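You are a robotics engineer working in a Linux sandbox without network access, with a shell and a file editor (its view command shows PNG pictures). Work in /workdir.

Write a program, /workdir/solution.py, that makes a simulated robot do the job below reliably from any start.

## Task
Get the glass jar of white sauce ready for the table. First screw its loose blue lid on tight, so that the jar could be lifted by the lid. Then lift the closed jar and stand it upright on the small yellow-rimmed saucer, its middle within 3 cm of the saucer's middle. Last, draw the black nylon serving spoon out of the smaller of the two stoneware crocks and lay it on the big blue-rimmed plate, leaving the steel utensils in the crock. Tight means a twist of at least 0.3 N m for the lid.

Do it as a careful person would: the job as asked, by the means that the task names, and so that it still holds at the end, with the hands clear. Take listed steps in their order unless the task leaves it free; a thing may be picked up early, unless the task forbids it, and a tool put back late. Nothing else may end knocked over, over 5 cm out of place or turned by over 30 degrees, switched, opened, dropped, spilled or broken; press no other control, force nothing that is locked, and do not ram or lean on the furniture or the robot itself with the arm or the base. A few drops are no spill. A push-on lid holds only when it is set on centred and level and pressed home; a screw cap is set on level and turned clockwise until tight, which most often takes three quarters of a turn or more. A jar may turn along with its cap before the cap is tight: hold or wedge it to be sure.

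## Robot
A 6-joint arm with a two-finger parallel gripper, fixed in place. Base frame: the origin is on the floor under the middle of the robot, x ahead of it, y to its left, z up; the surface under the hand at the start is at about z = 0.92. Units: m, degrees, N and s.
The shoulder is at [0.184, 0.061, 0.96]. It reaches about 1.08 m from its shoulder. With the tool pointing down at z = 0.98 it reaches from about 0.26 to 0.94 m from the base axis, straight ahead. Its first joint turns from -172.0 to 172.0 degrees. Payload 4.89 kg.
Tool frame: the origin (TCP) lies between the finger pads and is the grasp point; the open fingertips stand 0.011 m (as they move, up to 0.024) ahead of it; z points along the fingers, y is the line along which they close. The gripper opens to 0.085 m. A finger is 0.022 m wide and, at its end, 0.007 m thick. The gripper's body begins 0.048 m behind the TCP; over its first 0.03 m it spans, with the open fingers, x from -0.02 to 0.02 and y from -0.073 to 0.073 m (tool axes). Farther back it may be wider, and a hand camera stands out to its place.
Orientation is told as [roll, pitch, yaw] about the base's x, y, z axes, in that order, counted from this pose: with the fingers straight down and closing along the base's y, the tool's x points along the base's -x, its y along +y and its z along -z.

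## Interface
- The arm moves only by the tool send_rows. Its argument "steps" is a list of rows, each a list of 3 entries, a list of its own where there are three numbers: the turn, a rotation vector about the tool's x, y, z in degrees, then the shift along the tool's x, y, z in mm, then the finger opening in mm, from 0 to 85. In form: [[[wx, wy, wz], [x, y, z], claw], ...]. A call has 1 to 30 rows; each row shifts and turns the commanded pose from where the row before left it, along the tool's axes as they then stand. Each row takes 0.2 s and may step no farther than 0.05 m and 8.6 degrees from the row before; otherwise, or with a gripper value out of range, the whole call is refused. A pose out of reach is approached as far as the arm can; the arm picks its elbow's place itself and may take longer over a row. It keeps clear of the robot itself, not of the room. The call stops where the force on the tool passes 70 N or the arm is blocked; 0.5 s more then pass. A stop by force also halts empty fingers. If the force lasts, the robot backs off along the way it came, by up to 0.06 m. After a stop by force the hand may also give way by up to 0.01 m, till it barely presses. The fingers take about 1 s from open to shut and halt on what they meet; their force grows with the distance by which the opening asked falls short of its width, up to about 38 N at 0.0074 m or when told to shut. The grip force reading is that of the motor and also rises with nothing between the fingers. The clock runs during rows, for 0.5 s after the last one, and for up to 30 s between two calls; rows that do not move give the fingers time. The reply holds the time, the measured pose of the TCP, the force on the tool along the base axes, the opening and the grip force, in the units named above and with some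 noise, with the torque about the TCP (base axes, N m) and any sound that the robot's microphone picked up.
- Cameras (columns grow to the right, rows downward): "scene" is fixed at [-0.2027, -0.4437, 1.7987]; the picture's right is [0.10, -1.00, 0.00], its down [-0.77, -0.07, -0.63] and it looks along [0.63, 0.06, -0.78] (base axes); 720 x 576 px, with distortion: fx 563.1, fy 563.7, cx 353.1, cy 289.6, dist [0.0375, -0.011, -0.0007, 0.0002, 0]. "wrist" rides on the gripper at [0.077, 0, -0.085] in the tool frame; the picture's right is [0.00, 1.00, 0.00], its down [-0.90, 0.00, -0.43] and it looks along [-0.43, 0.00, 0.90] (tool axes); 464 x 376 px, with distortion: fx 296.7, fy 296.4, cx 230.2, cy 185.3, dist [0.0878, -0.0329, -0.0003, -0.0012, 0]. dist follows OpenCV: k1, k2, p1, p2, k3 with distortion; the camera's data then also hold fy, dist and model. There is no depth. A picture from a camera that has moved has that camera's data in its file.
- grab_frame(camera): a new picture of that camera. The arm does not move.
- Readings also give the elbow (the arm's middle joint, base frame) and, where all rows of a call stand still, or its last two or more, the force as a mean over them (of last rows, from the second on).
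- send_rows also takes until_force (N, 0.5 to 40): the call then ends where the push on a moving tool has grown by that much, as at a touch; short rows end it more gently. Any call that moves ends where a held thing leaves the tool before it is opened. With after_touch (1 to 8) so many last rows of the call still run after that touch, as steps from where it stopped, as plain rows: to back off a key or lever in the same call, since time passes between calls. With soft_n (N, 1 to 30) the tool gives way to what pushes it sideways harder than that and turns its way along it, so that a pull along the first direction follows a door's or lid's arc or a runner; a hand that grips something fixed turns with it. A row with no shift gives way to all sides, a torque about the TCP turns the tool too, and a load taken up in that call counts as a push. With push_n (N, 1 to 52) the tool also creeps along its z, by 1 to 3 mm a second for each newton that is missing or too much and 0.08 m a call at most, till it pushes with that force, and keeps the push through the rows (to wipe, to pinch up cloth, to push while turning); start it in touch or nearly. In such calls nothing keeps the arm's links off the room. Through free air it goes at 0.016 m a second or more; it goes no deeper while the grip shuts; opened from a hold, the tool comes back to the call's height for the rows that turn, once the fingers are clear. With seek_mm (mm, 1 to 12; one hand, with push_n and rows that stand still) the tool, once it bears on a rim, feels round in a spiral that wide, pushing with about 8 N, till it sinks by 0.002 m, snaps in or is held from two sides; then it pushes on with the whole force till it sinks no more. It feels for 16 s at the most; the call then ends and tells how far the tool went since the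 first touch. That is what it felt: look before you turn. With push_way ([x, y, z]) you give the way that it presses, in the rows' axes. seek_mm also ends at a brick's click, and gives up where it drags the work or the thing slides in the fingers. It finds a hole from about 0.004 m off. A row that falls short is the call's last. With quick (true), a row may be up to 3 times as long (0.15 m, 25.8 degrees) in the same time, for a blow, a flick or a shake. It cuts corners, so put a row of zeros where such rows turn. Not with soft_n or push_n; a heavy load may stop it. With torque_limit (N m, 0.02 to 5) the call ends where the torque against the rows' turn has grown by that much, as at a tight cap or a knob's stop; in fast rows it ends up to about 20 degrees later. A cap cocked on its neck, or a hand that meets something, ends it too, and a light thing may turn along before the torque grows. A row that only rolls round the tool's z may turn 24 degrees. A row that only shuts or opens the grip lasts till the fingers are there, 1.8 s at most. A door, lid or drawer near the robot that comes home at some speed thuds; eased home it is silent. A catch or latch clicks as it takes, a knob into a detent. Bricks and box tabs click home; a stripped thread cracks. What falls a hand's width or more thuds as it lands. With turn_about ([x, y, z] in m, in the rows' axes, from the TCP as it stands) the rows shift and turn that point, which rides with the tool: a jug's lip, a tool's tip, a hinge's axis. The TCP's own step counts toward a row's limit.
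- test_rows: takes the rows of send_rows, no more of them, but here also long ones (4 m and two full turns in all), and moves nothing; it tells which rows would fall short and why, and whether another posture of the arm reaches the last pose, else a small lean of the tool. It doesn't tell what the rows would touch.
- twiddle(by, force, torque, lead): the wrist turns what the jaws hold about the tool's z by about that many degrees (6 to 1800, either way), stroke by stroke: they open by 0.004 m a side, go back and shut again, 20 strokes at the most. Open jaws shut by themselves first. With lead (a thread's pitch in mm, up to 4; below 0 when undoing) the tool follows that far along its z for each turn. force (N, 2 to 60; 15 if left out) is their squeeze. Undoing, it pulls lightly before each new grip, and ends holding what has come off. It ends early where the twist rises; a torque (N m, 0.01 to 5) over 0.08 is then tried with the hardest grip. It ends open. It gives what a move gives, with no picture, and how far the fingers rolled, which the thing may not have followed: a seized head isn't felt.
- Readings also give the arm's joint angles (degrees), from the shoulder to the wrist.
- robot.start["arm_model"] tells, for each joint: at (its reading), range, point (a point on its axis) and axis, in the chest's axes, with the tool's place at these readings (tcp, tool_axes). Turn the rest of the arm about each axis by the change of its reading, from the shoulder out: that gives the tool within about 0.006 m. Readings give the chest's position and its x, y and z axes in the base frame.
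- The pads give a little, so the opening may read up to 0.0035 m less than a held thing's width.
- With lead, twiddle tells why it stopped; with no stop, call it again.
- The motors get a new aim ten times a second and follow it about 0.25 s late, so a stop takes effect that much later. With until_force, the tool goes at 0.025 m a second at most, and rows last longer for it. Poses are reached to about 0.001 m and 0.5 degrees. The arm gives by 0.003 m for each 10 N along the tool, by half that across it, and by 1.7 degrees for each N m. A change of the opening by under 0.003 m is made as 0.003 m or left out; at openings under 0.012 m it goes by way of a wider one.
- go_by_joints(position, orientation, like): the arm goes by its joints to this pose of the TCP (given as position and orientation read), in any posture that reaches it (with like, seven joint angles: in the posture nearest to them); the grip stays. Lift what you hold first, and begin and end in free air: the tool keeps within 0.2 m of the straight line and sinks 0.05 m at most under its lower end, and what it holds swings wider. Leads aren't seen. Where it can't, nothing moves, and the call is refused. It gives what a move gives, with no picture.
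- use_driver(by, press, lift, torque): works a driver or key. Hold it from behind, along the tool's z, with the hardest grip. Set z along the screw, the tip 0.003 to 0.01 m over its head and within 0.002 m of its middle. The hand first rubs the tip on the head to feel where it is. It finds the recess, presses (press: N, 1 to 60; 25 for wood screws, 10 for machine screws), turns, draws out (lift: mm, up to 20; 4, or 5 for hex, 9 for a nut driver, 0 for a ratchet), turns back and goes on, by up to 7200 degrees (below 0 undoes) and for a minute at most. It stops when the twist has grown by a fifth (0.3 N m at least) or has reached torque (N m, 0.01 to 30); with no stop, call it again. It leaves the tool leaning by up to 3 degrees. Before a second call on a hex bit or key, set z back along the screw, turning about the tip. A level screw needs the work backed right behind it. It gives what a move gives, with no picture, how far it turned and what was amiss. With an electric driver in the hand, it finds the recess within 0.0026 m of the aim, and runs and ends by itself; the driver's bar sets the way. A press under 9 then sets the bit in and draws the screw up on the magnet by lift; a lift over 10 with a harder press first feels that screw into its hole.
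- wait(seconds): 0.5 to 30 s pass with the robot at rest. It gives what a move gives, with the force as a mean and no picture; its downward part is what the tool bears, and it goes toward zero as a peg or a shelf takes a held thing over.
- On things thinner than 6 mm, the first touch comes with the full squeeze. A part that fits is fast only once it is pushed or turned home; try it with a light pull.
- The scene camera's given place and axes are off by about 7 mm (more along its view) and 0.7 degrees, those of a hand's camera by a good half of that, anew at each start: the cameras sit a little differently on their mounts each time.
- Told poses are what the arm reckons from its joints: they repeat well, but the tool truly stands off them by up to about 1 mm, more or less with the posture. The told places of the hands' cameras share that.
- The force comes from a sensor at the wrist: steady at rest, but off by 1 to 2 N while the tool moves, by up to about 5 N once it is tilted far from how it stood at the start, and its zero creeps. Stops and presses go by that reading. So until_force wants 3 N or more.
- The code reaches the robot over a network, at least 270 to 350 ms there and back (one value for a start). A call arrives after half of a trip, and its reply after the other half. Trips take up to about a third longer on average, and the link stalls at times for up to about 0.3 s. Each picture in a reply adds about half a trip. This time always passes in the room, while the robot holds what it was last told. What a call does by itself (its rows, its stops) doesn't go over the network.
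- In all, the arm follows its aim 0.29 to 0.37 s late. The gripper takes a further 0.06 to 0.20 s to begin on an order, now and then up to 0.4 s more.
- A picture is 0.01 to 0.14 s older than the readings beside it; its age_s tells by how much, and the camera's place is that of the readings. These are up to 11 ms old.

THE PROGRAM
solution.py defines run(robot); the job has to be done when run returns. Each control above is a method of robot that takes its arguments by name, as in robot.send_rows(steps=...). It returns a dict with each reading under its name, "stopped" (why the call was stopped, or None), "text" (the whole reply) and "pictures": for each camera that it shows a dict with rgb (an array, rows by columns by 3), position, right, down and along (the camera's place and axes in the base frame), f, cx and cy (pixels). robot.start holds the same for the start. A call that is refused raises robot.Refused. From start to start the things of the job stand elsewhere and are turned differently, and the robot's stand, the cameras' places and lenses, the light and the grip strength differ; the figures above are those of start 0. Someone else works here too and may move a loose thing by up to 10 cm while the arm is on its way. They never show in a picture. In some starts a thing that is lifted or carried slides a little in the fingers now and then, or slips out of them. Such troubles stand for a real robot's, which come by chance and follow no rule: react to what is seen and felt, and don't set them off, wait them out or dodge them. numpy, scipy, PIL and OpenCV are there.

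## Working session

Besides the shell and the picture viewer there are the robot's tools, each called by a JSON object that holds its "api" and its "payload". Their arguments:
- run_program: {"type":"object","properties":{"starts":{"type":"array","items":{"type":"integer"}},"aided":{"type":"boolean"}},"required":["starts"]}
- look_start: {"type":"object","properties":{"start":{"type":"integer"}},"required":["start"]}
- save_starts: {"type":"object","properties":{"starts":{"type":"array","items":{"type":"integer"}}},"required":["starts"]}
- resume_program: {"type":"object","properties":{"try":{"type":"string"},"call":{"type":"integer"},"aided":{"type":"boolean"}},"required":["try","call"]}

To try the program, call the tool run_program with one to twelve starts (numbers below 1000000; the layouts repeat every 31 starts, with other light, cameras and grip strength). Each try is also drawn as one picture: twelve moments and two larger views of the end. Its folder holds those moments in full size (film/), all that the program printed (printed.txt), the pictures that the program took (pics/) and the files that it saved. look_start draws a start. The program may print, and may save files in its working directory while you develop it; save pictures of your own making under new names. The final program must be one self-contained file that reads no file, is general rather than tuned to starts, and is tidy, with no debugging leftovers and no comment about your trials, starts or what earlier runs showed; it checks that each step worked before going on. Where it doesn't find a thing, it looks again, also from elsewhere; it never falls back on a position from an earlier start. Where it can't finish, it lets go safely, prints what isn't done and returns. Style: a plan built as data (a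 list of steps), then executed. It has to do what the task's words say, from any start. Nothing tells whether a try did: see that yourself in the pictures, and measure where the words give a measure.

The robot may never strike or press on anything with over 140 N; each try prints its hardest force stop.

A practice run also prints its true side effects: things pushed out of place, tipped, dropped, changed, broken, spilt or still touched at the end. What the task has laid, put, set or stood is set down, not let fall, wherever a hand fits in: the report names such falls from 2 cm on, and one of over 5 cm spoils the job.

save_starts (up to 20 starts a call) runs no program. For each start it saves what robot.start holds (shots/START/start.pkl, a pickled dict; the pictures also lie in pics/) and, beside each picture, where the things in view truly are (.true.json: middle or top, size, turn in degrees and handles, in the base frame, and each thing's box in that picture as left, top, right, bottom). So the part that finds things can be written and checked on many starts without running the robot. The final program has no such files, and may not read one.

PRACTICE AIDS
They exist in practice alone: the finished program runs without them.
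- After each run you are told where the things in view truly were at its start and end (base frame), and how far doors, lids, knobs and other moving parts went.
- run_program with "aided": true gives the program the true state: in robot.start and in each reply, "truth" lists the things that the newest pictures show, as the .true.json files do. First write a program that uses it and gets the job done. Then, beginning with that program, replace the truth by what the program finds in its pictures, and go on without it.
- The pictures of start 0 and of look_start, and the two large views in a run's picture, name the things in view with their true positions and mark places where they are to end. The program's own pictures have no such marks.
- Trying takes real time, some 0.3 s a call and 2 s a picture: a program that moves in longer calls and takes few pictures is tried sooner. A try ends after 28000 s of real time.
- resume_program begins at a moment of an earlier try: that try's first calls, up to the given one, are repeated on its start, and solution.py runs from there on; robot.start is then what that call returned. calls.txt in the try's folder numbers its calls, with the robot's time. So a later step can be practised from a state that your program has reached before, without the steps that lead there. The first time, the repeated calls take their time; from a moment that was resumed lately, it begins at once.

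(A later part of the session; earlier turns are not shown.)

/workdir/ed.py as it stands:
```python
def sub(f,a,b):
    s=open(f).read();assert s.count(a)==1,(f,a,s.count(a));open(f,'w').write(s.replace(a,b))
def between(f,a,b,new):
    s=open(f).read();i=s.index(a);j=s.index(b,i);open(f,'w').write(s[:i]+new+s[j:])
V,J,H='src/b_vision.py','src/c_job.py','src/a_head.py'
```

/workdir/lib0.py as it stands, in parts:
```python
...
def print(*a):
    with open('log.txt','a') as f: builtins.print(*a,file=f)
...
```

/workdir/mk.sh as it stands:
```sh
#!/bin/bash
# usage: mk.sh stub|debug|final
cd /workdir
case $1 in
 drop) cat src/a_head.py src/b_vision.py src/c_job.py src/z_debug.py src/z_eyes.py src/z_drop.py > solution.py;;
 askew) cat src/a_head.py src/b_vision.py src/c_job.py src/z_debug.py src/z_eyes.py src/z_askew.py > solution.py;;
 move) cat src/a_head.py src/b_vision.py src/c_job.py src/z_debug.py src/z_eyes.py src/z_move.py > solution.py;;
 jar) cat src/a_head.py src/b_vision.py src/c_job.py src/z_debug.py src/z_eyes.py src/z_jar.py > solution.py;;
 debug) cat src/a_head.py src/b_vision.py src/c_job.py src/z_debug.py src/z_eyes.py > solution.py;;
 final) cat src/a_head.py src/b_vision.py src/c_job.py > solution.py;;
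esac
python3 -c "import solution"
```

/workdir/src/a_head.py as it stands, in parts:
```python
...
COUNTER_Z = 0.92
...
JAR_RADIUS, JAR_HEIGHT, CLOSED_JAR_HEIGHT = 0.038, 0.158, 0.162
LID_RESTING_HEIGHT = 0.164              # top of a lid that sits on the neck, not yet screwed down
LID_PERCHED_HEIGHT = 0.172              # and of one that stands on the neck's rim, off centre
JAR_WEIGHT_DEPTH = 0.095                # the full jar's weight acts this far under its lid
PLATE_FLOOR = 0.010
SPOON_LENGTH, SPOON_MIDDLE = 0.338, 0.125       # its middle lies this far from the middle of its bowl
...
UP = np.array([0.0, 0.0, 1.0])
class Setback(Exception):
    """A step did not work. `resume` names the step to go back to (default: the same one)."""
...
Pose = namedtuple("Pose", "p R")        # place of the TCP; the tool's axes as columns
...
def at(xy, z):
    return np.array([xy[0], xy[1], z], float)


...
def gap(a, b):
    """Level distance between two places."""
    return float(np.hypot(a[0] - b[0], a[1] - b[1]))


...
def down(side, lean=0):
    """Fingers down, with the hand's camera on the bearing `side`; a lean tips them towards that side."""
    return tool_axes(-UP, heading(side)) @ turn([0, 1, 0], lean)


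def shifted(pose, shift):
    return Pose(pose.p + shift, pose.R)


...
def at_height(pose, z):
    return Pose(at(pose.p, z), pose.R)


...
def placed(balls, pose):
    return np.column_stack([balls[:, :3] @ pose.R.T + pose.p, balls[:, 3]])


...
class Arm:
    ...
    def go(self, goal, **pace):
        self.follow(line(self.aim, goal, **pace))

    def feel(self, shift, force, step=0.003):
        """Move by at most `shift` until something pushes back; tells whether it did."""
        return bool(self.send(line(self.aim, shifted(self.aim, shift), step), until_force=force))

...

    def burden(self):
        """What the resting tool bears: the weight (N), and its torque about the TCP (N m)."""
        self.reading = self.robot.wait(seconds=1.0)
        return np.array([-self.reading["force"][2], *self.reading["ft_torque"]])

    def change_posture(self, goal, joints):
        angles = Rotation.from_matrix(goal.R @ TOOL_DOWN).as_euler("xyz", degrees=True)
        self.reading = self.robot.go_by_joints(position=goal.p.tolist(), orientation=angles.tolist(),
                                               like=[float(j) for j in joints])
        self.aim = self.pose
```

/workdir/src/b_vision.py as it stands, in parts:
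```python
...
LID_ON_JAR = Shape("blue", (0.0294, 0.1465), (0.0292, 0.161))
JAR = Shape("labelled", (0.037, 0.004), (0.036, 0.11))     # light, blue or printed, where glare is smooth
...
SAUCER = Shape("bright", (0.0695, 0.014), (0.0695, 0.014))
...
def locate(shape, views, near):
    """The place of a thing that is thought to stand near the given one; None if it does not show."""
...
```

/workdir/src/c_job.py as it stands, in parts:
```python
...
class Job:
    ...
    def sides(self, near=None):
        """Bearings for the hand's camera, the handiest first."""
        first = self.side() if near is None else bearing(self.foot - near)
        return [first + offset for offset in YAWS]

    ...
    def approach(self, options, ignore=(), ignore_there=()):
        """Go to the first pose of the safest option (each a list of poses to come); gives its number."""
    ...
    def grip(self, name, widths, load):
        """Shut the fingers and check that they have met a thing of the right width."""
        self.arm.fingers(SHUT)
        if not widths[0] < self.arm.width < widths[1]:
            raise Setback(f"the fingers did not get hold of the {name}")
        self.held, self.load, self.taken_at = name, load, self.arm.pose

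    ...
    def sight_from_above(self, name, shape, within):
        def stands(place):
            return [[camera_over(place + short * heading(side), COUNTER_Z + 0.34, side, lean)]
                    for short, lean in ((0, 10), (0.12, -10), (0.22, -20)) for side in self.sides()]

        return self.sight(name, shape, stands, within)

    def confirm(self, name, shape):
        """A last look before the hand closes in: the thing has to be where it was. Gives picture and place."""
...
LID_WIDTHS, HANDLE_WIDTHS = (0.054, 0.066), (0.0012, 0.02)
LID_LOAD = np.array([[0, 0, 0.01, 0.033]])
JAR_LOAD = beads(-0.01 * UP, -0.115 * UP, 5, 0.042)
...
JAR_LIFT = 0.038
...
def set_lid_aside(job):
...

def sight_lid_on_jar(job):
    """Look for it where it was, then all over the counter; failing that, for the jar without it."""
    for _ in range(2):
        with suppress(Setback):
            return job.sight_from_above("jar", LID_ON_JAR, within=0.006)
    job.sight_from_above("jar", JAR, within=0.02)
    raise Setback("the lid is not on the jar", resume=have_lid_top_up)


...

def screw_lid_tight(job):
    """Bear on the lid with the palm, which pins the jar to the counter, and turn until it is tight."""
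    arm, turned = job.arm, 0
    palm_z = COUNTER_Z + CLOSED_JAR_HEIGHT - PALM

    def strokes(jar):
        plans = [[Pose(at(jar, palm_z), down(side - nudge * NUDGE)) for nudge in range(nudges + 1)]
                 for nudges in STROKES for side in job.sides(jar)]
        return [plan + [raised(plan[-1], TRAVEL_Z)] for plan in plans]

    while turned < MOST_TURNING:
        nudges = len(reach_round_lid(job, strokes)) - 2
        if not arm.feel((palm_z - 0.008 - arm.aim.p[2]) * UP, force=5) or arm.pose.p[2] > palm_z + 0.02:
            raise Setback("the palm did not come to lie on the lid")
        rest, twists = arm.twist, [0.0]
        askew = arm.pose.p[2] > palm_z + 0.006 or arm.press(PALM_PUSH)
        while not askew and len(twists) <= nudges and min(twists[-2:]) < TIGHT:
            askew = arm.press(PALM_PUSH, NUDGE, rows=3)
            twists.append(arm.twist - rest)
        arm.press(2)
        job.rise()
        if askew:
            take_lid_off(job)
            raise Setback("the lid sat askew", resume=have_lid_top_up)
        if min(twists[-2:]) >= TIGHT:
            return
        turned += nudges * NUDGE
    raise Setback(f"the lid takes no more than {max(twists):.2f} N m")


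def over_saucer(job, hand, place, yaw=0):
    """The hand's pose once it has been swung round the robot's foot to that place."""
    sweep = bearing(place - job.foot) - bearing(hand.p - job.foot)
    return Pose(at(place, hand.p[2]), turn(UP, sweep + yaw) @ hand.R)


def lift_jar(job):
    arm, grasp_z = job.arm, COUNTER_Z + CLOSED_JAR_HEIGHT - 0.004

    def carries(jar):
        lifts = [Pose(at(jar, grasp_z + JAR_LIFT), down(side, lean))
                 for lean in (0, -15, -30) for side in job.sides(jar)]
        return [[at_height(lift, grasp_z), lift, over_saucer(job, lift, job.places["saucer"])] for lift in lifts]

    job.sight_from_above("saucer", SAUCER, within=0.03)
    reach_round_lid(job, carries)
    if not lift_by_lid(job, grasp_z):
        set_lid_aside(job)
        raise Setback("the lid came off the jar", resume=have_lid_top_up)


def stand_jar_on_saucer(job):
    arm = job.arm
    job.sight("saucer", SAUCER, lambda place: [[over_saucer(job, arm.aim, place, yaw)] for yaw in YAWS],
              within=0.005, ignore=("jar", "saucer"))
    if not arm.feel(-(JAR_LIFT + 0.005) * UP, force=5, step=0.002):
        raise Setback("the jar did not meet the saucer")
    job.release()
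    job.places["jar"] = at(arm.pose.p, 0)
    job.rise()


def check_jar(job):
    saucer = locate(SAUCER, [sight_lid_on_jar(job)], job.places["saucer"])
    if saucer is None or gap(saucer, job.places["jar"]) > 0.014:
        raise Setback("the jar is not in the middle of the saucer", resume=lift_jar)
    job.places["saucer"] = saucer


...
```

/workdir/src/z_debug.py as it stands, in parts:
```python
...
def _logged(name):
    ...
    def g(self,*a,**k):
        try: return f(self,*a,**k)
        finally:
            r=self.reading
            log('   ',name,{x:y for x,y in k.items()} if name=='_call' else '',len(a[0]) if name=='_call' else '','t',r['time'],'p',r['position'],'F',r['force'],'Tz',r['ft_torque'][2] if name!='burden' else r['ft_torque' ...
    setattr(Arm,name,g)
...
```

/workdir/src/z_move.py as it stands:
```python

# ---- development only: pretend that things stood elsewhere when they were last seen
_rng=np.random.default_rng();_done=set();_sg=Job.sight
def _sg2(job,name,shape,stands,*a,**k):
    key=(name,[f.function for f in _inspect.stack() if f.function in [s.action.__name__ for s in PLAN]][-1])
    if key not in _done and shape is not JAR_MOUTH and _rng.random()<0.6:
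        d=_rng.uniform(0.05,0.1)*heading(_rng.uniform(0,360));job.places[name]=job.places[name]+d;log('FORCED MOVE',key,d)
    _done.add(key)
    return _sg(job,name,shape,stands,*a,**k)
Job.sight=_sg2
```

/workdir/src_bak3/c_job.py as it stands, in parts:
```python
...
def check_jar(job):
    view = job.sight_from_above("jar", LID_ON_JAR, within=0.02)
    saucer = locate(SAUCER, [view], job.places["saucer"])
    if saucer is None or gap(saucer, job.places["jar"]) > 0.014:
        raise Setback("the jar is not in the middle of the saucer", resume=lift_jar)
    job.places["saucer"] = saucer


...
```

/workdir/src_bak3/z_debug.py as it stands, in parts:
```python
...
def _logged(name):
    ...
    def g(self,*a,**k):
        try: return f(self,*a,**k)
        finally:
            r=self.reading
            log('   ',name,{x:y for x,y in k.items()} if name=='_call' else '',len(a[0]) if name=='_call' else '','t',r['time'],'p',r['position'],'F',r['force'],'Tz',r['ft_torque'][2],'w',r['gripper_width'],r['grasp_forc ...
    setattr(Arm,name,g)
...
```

```bash
cd /workdir && cat > /tmp/e7.py <<'EOF'
from ed import *
between(H,'    def burden(self):','    def change_posture','''    def burden(self):
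        """The weight that the resting tool bears (N)."""
        self.reading = self.robot.wait(seconds=1.0)
        return -self.reading["force"][2]

''')
between(H,'JAR_WEIGHT_DEPTH','PLATE_FLOOR =','')
between(J,'def sight_lid_on_jar(job):','def screw_lid_tight','''def sight_loose_lid(job):
    """Look for the lid on the jar, if need be all over the counter; failing that, for the jar without it."""
    for _ in range(2):
        with suppress(Setback):
            return job.sight_from_above("jar", LID_ON_JAR, within=0.006)
    job.sight_from_above("jar", JAR, within=0.02)
    raise Setback("the lid is not on the jar", resume=have_lid_top_up)


def reach_round_lid(job, options):
    """Bring the open hand over the lid on the jar, ready for the best of the options; gives its poses."""
    jar, above = job.places["jar"], COUNTER_Z + LID_RESTING_HEIGHT + 0.03
    poses = options[job.approach([[at_height(plan[0], above)] + plan for plan in options], ignore=("jar", "saucer"))]
    seen = job.confirm("jar", LID_ON_JAR)[1]
    if gap(seen, jar) > 0.0025:
        job.places["jar"] = seen
        job.arm.go(shifted(job.arm.aim, seen - jar))
    return poses


def lift_by_lid(job, grasp_z):
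    """Grip the lid on the jar and lift it; the weight tells whether the jar has come along."""
    arm = job.arm
    empty = arm.burden()
    if arm.feel((grasp_z - arm.aim.p[2]) * UP, force=6):
        raise Setback("the fingers came down on the lid")
    job.grip("jar", LID_WIDTHS, placed(JAR_LOAD, Pose(np.zeros(3), arm.aim.R.T)))
    arm.go(shifted(arm.aim, JAR_LIFT * UP), step=0.008)
    if arm.burden() - empty < 3:
        job.held, job.load = "lid", LID_LOAD
    return job.held == "jar"


def take_lid_off(job):
    sight_loose_lid(job)
    grasp = at(job.places["jar"], COUNTER_Z + LID_RESTING_HEIGHT + 0.007)
    reach_round_lid(job, [[Pose(grasp, down(side))] for side in job.sides(grasp)])
    if lift_by_lid(job, grasp[2]):
        raise Setback("the lid is stuck askew on the jar")
    set_lid_aside(job)


''')
sub(J,'''        nudges = len(reach_round_lid(job, strokes)) - 2
''','''        sight_loose_lid(job)
        nudges = len(reach_round_lid(job, strokes(job.places["jar"]))) - 2
''')
between(J,'def lift_jar(job):','def stand_jar_on_saucer','''def lift_jar(job):
    job.sight_from_above("saucer", SAUCER, within=0.03)
    job.sight_from_above("jar", LID_ON_JAR, within=0.006)
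    grasp = at(job.places["jar"], COUNTER_Z + CLOSED_JAR_HEIGHT - 0.004)
    lifts = [Pose(grasp + JAR_LIFT * UP, down(side, lean)) for lean in (0, -15, -30) for side in job.sides(grasp)]
    reach_round_lid(job, [[Pose(grasp, lift.R), lift, over_saucer(job, lift, job.places["saucer"])] for lift in lifts])
    if not lift_by_lid(job, grasp[2]):
        set_lid_aside(job)
        raise Setback("the lid came off the jar", resume=have_lid_top_up)


''')
sub(J,'''    saucer = locate(SAUCER, [sight_lid_on_jar(job)], job.places["saucer"])
''','''    view = job.sight_from_above("jar", LID_ON_JAR, within=0.02)
    saucer = locate(SAUCER, [view], job.places["saucer"])
''')
sub('src/z_debug.py',"'Tz',r['ft_torque'][2] if name!='burden' else r['ft_torque'],","'Tz',r['ft_torque'][2],")
EOF
PYTHONPATH=. python3 /tmp/e7.py; ./mk.sh final; python3 -m pyflakes solution.py 2>&1 | head; awk 'length>120{print FILENAME": "FNR": "length}' solution.py; wc -l solution.py; python3 - <<'EOF'
import ast,re
s=open('/workdir/solution.py').read();t=ast.parse(s)
names=set()
for n in ast.walk(t):
    if isinstance(n,(ast.FunctionDef,ast.ClassDef)): names.add(n.name)
    if isinstance(n,ast.Name) and isinstance(n.ctx,ast.Store): names.add(n.id)
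    if isinstance(n,ast.alias): names.add(n.asname or n.name)
    if isinstance(n,ast.Attribute) and isinstance(n.ctx,ast.Store): names.add(n.attr)
    if isinstance(n,ast.arg): names.add(n.arg)
print([n for n in names if len(re.findall(r'\b'+n+r'\b',s))<2])
EOF
```

```text
python3.13: No module named pyflakes
solution.py: 502: 122
1504 solution.py
['JAR_HEIGHT']
```

```bash
cd /workdir && ls && cat mk.sh && wc -l src/*.py && cat src/a_head.py
```

```text
aided.py
data.py
ed.py
geo.py
lg.sh
lib0.py
mk.sh
mlook.py
mont.py
mounts.pkl
off.py
pics
ref.pkl
rep.py
runs
shots
slips.py
solution.py
sq.sh
src
src_bak1
src_bak2
src_bak3
start0
t1.py
t10.py
t11.py
t12.py
t13.py
t14.py
t15.py
t16.py
t17.py
t18.py
t19.py
t2.py
t20.py
t21.py
t22.py
t23.py
t24.py
t25.py
t26.py
t27.py
t3.py
t30.py
t31.py
t32.py
t33.py
t34.py
t4.py
t5.py
t6.py
t7.py
t8.py
t9.py
tab.py
v
vis.py
#!/bin/bash
# usage: mk.sh stub|debug|final
cd /workdir
case $1 in
 drop) cat src/a_head.py src/b_vision.py src/c_job.py src/z_debug.py src/z_eyes.py src/z_drop.py > solution.py;;
 askew) cat src/a_head.py src/b_vision.py src/c_job.py src/z_debug.py src/z_eyes.py src/z_askew.py > solution.py;;
 move) cat src/a_head.py src/b_vision.py src/c_job.py src/z_debug.py src/z_eyes.py src/z_move.py > solution.py;;
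 jar) cat src/a_head.py src/b_vision.py src/c_job.py src/z_debug.py src/z_eyes.py src/z_jar.py > solution.py;;
 debug) cat src/a_head.py src/b_vision.py src/c_job.py src/z_debug.py src/z_eyes.py > solution.py;;
 final) cat src/a_head.py src/b_vision.py src/c_job.py > solution.py;;
esac
python3 -c "import solution"
  359 src/a_head.py
   53 src/b_stub.py
  384 src/b_vision.py
  761 src/c_job.py
   12 src/z_askew.py
   46 src/z_debug.py
   15 src/z_drop.py
   57 src/z_eyes.py
   11 src/z_jar.py
   10 src/z_move.py
 1708 total
"""Screw the lid on the sauce jar, stand the jar on the saucer, lay the black spoon on the plate.

All lengths are in metres and all angles in degrees, in the robot's base frame unless a name says
otherwise. The job is the list PLAN at the end of the file; run() works through it.
"""
from collections import Counter, namedtuple
from contextlib import suppress
from copy import copy

import cv2
import numpy as np
from scipy.fft import fft2, ifft2
from scipy.ndimage import gaussian_filter, grey_closing, map_coordinates
from scipy.optimize import least_squares
from scipy.spatial.distance import cdist
from scipy.spatial.transform import Rotation

# ---------------------------------------------------------------- the things and the hand

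COUNTER_Z = 0.92
LID_RADIUS, LID_HEIGHT = 0.0303, 0.014
JAR_RADIUS, JAR_HEIGHT, CLOSED_JAR_HEIGHT = 0.038, 0.158, 0.162
LID_RESTING_HEIGHT = 0.164              # top of a lid that sits on the neck, not yet screwed down
LID_PERCHED_HEIGHT = 0.172              # and of one that stands on the neck's rim, off centre
PLATE_FLOOR = 0.010
SPOON_LENGTH, SPOON_MIDDLE = 0.338, 0.125       # its middle lies this far from the middle of its bowl
BOWL_HALF = np.array([0.044, 0.0265, 0.0045])   # half length, width and thickness of the spoon's bowl
SHAFT_END, SHAFT_HALF, GRIP_HALF = 0.177, 0.0045, 0.0085        # its handle widens this far from the bowl
NECK = 0.055                            # the spoon is held this far from the middle of its bowl
SMALL_CROCK_HEIGHT, CROCK_FLOOR_RADIUS = 0.191, 0.052
WALL_GAP = 0.085                        # the crocks' middles stand at least this far before the wall
COUNTER_DEPTH = 0.58                    # and the counter reaches at least this far out from it
MUGS_Z, MUGS_DEPTH = COUNTER_Z + 0.47, 0.13     # mugs hang on that wall from this height on

# The room that each thing takes up, as upright cylinders: (part, radius, bottom, top).
BULK = {
    "jar": [("jar", JAR_RADIUS, 0, 0.17)],
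    "saucer": [("saucer", 0.07, 0, 0.019)],
    "plate": [("plate", 0.125, 0, 0.024)],
    "crock": [("crock", 0.068, 0, 0.195), ("utensils", 0.09, 0.19, 0.25), ("utensils", 0.12, 0.25, 0.32)],
    "big crock": [("big crock", 0.082, 0, 0.21), ("utensils", 0.12, 0.21, 0.35)],
}

OPEN, SHUT = 85, 0                      # finger openings, mm
PALM = 0.0475                           # the open hand bears on a lid this far behind the TCP
CAMERA_PLACE = np.array([0.077, 0.0, -0.085])
CAMERA_AXES = np.column_stack([[0, 1, 0], [-0.9035, 0, -0.4287], [-0.4287, 0, 0.9035]])
WORK_POSTURE = [-45, -5, 0, 80, 75, 90, 0]      # elbow up, wrist down, roll in mid range
TRAVEL_Z = COUNTER_Z + 0.210            # the hand and a held lid pass over the jar at this height
HIGH_Z = COUNTER_Z + 0.39               # and over the utensils in the crocks at this one

TIGHT = 0.38                            # N m; the 0.3 that is asked for, with a margin
PALM_PUSH = 46                          # N; keeps the jar from turning along up to about 0.55 N m

UP = np.array([0.0, 0.0, 1.0])


class Setback(Exception):
    """A step did not work. `resume` names the step to go back to (default: the same one)."""

    def __init__(self, message, resume=None):
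        super().__init__(message)
        self.resume = resume


class NoWay(Setback):
    """The arm cannot get there without coming too near to something."""


# ---------------------------------------------------------------- geometry

Pose = namedtuple("Pose", "p R")        # place of the TCP; the tool's axes as columns
TOOL_DOWN = np.diag([-1.0, 1.0, -1.0])


def unit(v):
    v = np.asarray(v, float)
    return v / np.linalg.norm(v)


def turn(axis, degrees):
    return cv2.Rodrigues(unit(axis) * np.radians(degrees))[0]


def angle_between(R1, R2):
    return np.degrees(Rotation.from_matrix(R1.T @ R2).magnitude())


def at(xy, z):
    return np.array([xy[0], xy[1], z], float)


def heading(degrees):
    return np.array([np.cos(np.radians(degrees)), np.sin(np.radians(degrees)), 0.0])


def bearing(v):
    return np.degrees(np.arctan2(v[1], v[0]))


def wrapped(degrees):
    return (degrees + 180) % 360 - 180


def gap(a, b):
    """Level distance between two places."""
    return float(np.hypot(a[0] - b[0], a[1] - b[1]))


def basis(first, towards):
    """Right-handed axes: the first as given, the second as near to `towards` as it can be."""
    x = unit(first)
    y = unit(towards - x * (x @ towards))
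    return np.column_stack([x, y, np.cross(x, y)])


def tool_axes(z, x_towards):
    return basis(z, x_towards)[:, [1, 2, 0]]


def down(side, lean=0):
    """Fingers down, with the hand's camera on the bearing `side`; a lean tips them towards that side."""
    return tool_axes(-UP, heading(side)) @ turn([0, 1, 0], lean)


def shifted(pose, shift):
    return Pose(pose.p + shift, pose.R)


def camera_at(place, R):
    return Pose(place - R @ CAMERA_PLACE, R)


def camera_over(xy, z, side, lean=10, roll=0):
    """The hand's camera straight above a place; the lean brings that place well into its picture."""
    return camera_at(at(xy, z), down(side, lean) @ turn([1, 0, 0], roll))


def camera_facing(place, target):
    """The hand's camera aimed at a target, hanging under the hand."""
    along, lower, right = basis(target - place, UP).T
    axes = np.column_stack([-right, lower, along])
    return camera_at(place, Rotation.from_matrix(axes @ CAMERA_AXES.T).as_matrix())


def backed(pose, distance):
    return shifted(pose, -distance * pose.R[:, 2])


def at_height(pose, z):
    return Pose(at(pose.p, z), pose.R)


def raised(pose, z):
    return at_height(pose, max(pose.p[2], z))


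def swung(pose, centre, R):
    return Pose(centre + R @ (pose.p - centre), R @ pose.R)


def line(start, goal, step=0.04, swing=8.0, long_way=False, around=None):
    """Poses on the way to the goal, each at most `step` and `swing` from the one before.

    The way is straight, or else an arc about the upright through the place `around`.
    """
    sweep, centre = 0.0, start.p
    if around is not None:
        sweep, centre = wrapped(bearing(goal.p - around) - bearing(start.p - around)), around
    goal = swung(goal, centre, turn(UP, -sweep))
    rotation = Rotation.from_matrix(start.R.T @ goal.R).as_rotvec()
    if long_way:
        rotation = rotation * (1 - 2 * np.pi / max(np.linalg.norm(rotation), 1e-6))
    shift = goal.p - start.p
    length = np.hypot(np.linalg.norm(shift), np.radians(sweep) * max(gap(start.p, centre), gap(goal.p, centre)))
    count = int(np.ceil(max(1, length / step, (np.degrees(np.linalg.norm(rotation)) + abs(sweep)) / swing)))
    return [swung(Pose(start.p + shift * t, start.R @ cv2.Rodrigues(rotation * t)[0]), centre, turn(UP, sweep * t))
            for t in np.arange(1, count + 1) / count]


def polyline(poses, **pace):
    return [pose for a, b in zip(poses, poses[1:]) for pose in line(a, b, **pace)]


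def beads(a, b, count, radius):
    """Balls (x, y, z, radius) along a rod."""
    return np.column_stack([np.linspace(a, b, count), np.full(count, radius)])


def seen_from(frame, pose):
    return Pose(frame.R.T @ (pose.p - frame.p), frame.R.T @ pose.R)


def placed(balls, pose):
    return np.column_stack([balls[:, :3] @ pose.R.T + pose.p, balls[:, 3]])


# ---------------------------------------------------------------- the arm

def fingertips(opening):
    """How far the fingertips stand ahead of the TCP at this opening (m)."""
    return float(np.interp(opening, [0, 0.02, 0.042, 0.06, 0.07, 0.085],
                           [0.024, 0.024, 0.022, 0.0187, 0.016, 0.011]))


def hand_balls(opening):
    """The two fingers (three each), the hand's body and its camera (the last two) as balls in the tool frame."""
    half = opening / 2
    finger = [(0, half + 0.004, 0.008, 0.012), (0, half + 0.012, -0.025, 0.018),
              (0, 0.04 + 0.3 * half, -0.065, 0.022)]
    body = [(0, 0, -0.09, 0.04), (0, 0, -0.14, 0.045), (0, 0, -0.19, 0.045),
            (0.082, 0, -0.097, 0.028), (0.06, 0, -0.118, 0.02)]
    return np.array(finger + [(x, -y, z, r) for x, y, z, r in finger] + body)


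class Linkage:
    """The arm's kinematics, to foresee reach, joint limits and where the links will be."""

    def __init__(self, start):
        model = start["arm_model"]
        origin, axes = np.array(start["chest position"]), np.array(start["chest axes"]).T
        self.zero = np.array(model["at"])
        self.low, self.high = np.array(model["range"]).T
        self.points = np.array(model["point"]) @ axes.T + origin
        self.axes = np.array(model["axis"]) @ axes.T
        self.tool = Pose(axes @ model["tcp"] + origin, axes @ np.array(model["tool_axes"]).T)
        self.foot = at(self.points[0], 0)

    def forward(self, joints):
        """The tool's pose, and a point and the direction of each joint's axis."""
        R, t, points, axes = np.eye(3), np.zeros(3), [], []
        for point, axis, angle in zip(self.points, self.axes, np.radians(joints - self.zero)):
            points.append(R @ point + t)
            axes.append(R @ axis)
            Q = cv2.Rodrigues(axes[-1] * angle)[0]
            R, t = Q @ R, Q @ (t - points[-1]) + points[-1]
        return Pose(R @ self.tool.p + t, R @ self.tool.R), np.array(points), np.array(axes)

    def play(self, joints):
        """How far the joints are from their ends, and the wrist from flipping over (degrees)."""
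        ends = np.minimum(joints - self.low, self.high - joints)[self.high > self.low]
        return min(ends.min(), 80 - abs(joints[5] - 90))

    def inverse(self, pose, joints):
        """Joint angles for the pose, near the given ones; None where it is out of reach."""
        joints = np.array(joints, float)
        for _ in range(40):
            now, points, axes = self.forward(joints)
            error = np.r_[pose.p - now.p, 0.3 * Rotation.from_matrix(pose.R @ now.R.T).as_rotvec()]
            if np.linalg.norm(error) < 1e-3:
                return joints if self.play(joints) > 0 else None
            J = np.vstack([np.cross(axes, now.p - points).T, 0.3 * axes.T])
            change = J.T @ np.linalg.solve(J @ J.T + 1e-4 * np.eye(6), error)
            joints += np.degrees(change) / max(1.0, np.abs(change).max() / 0.3)
        return None

    def balls(self, joints):
        """The column and long links, and the wrist, as balls."""
        _, points, axes = self.forward(np.array(joints, float))
        shoulder, elbow, wrist1, wrist2, wrist3 = points[2:]
        across = axes[1]
        links = np.vstack([beads(points[0] - 0.15 * UP, points[0], 3, 0.08),
                           beads(shoulder, elbow, 9, 0.062),
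                           beads(elbow - 0.13 * across, wrist1, 9, 0.05)])
        wrist = np.vstack([beads(wrist1 - 0.02 * across, wrist2, 4, 0.05), beads(wrist2, wrist3, 3, 0.05)])
        return links, wrist


class Arm:
    """Sends poses to the robot as rows and keeps track of the commanded pose and the readings."""

    def __init__(self, robot):
        self.robot = robot
        self.linkage = Linkage(robot.start)
        self.reading = robot.start
        self.aim = self.pose
        self.opening = round(min(OPEN, 1000 * self.width))

    @property
    def pose(self):
        R = Rotation.from_euler("xyz", self.reading["orientation"], degrees=True).as_matrix()
        return Pose(np.array(self.reading["position"]), R @ TOOL_DOWN)

    @property
    def joints(self):
        return np.array(self.reading["joint angles"])

    @property
    def width(self):
        return self.reading["gripper_width"]

    @property
    def twist(self):
        """The torque against a clockwise turn of the downward tool (N m)."""
        return self.reading["ft_torque"][2]

    def _call(self, rows, aim, **options):
        self.reading = self.robot.send_rows(steps=rows, **options)
        pose = self.pose
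        stopped = self.reading["stopped"]
        give = 0.002 + 0.0004 * np.linalg.norm(self.reading["force"])
        near = np.linalg.norm(pose.p - aim.p) < give and not stopped and "push_n" not in options
        self.aim = Pose(aim.p if near else pose.p, aim.R if angle_between(aim.R, pose.R) < 0.9 else pose.R)
        if stopped and "left the tool" in stopped and self.opening == SHUT:
            raise Setback("the held thing slipped out of the fingers")
        return stopped

    def _rows(self, poses):
        return [[Rotation.from_matrix(last.R.T @ pose.R).as_rotvec(degrees=True).tolist(),
                 (1000 * last.R.T @ (pose.p - last.p)).tolist(), self.opening]
                for last, pose in zip([self.aim] + poses, poses)]

    def can_follow(self, poses):
        """Whether the robot finds these poses within reach and clear of its own body."""
        some = [poses[k] for k in np.linspace(0, len(poses) - 1, min(len(poses), 30)).round().astype(int)]
        return "row" not in str(self.robot.test_rows(steps=self._rows(some)).get("would fall short"))

    def send(self, poses, **options):
        """Go through the poses; gives the reason where the robot stopped short of the last."""
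        for first in range(0, len(poses), 30):
            some = poses[first:first + 30]
            stopped = self._call(self._rows(some), some[-1], **options)
            if stopped:
                return stopped
        return None

    def follow(self, poses):
        stopped = self.send(poses)
        if stopped or np.linalg.norm(self.pose.p - poses[-1].p) > 0.008:
            raise Setback(f"the arm did not get where it was sent ({stopped or 'it fell short'})")

    def go(self, goal, **pace):
        self.follow(line(self.aim, goal, **pace))

    def feel(self, shift, force, step=0.003):
        """Move by at most `shift` until something pushes back; tells whether it did."""
        return bool(self.send(line(self.aim, shifted(self.aim, shift), step), until_force=force))

    def press(self, push, degrees=0.0, rows=6, **options):
        """Push along the tool's z while rolling round it (clockwise, seen from above)."""
        aim = Pose(self.aim.p, self.aim.R @ turn(UP, degrees))
        return self._call([[[0, 0, degrees / rows], [0, 0, 0], self.opening]] * rows, aim, push_n=push, **options)

    def fingers(self, opening):
        self.opening = opening
        self._call([[[0, 0, 0], [0, 0, 0], opening]], self.aim)

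    def burden(self):
        """The weight that the resting tool bears (N)."""
        self.reading = self.robot.wait(seconds=1.0)
        return -self.reading["force"][2]

    def change_posture(self, goal, joints):
        angles = Rotation.from_matrix(goal.R @ TOOL_DOWN).as_euler("xyz", degrees=True)
        self.reading = self.robot.go_by_joints(position=goal.p.tolist(), orientation=angles.tolist(),
                                               like=[float(j) for j in joints])
        self.aim = self.pose
```

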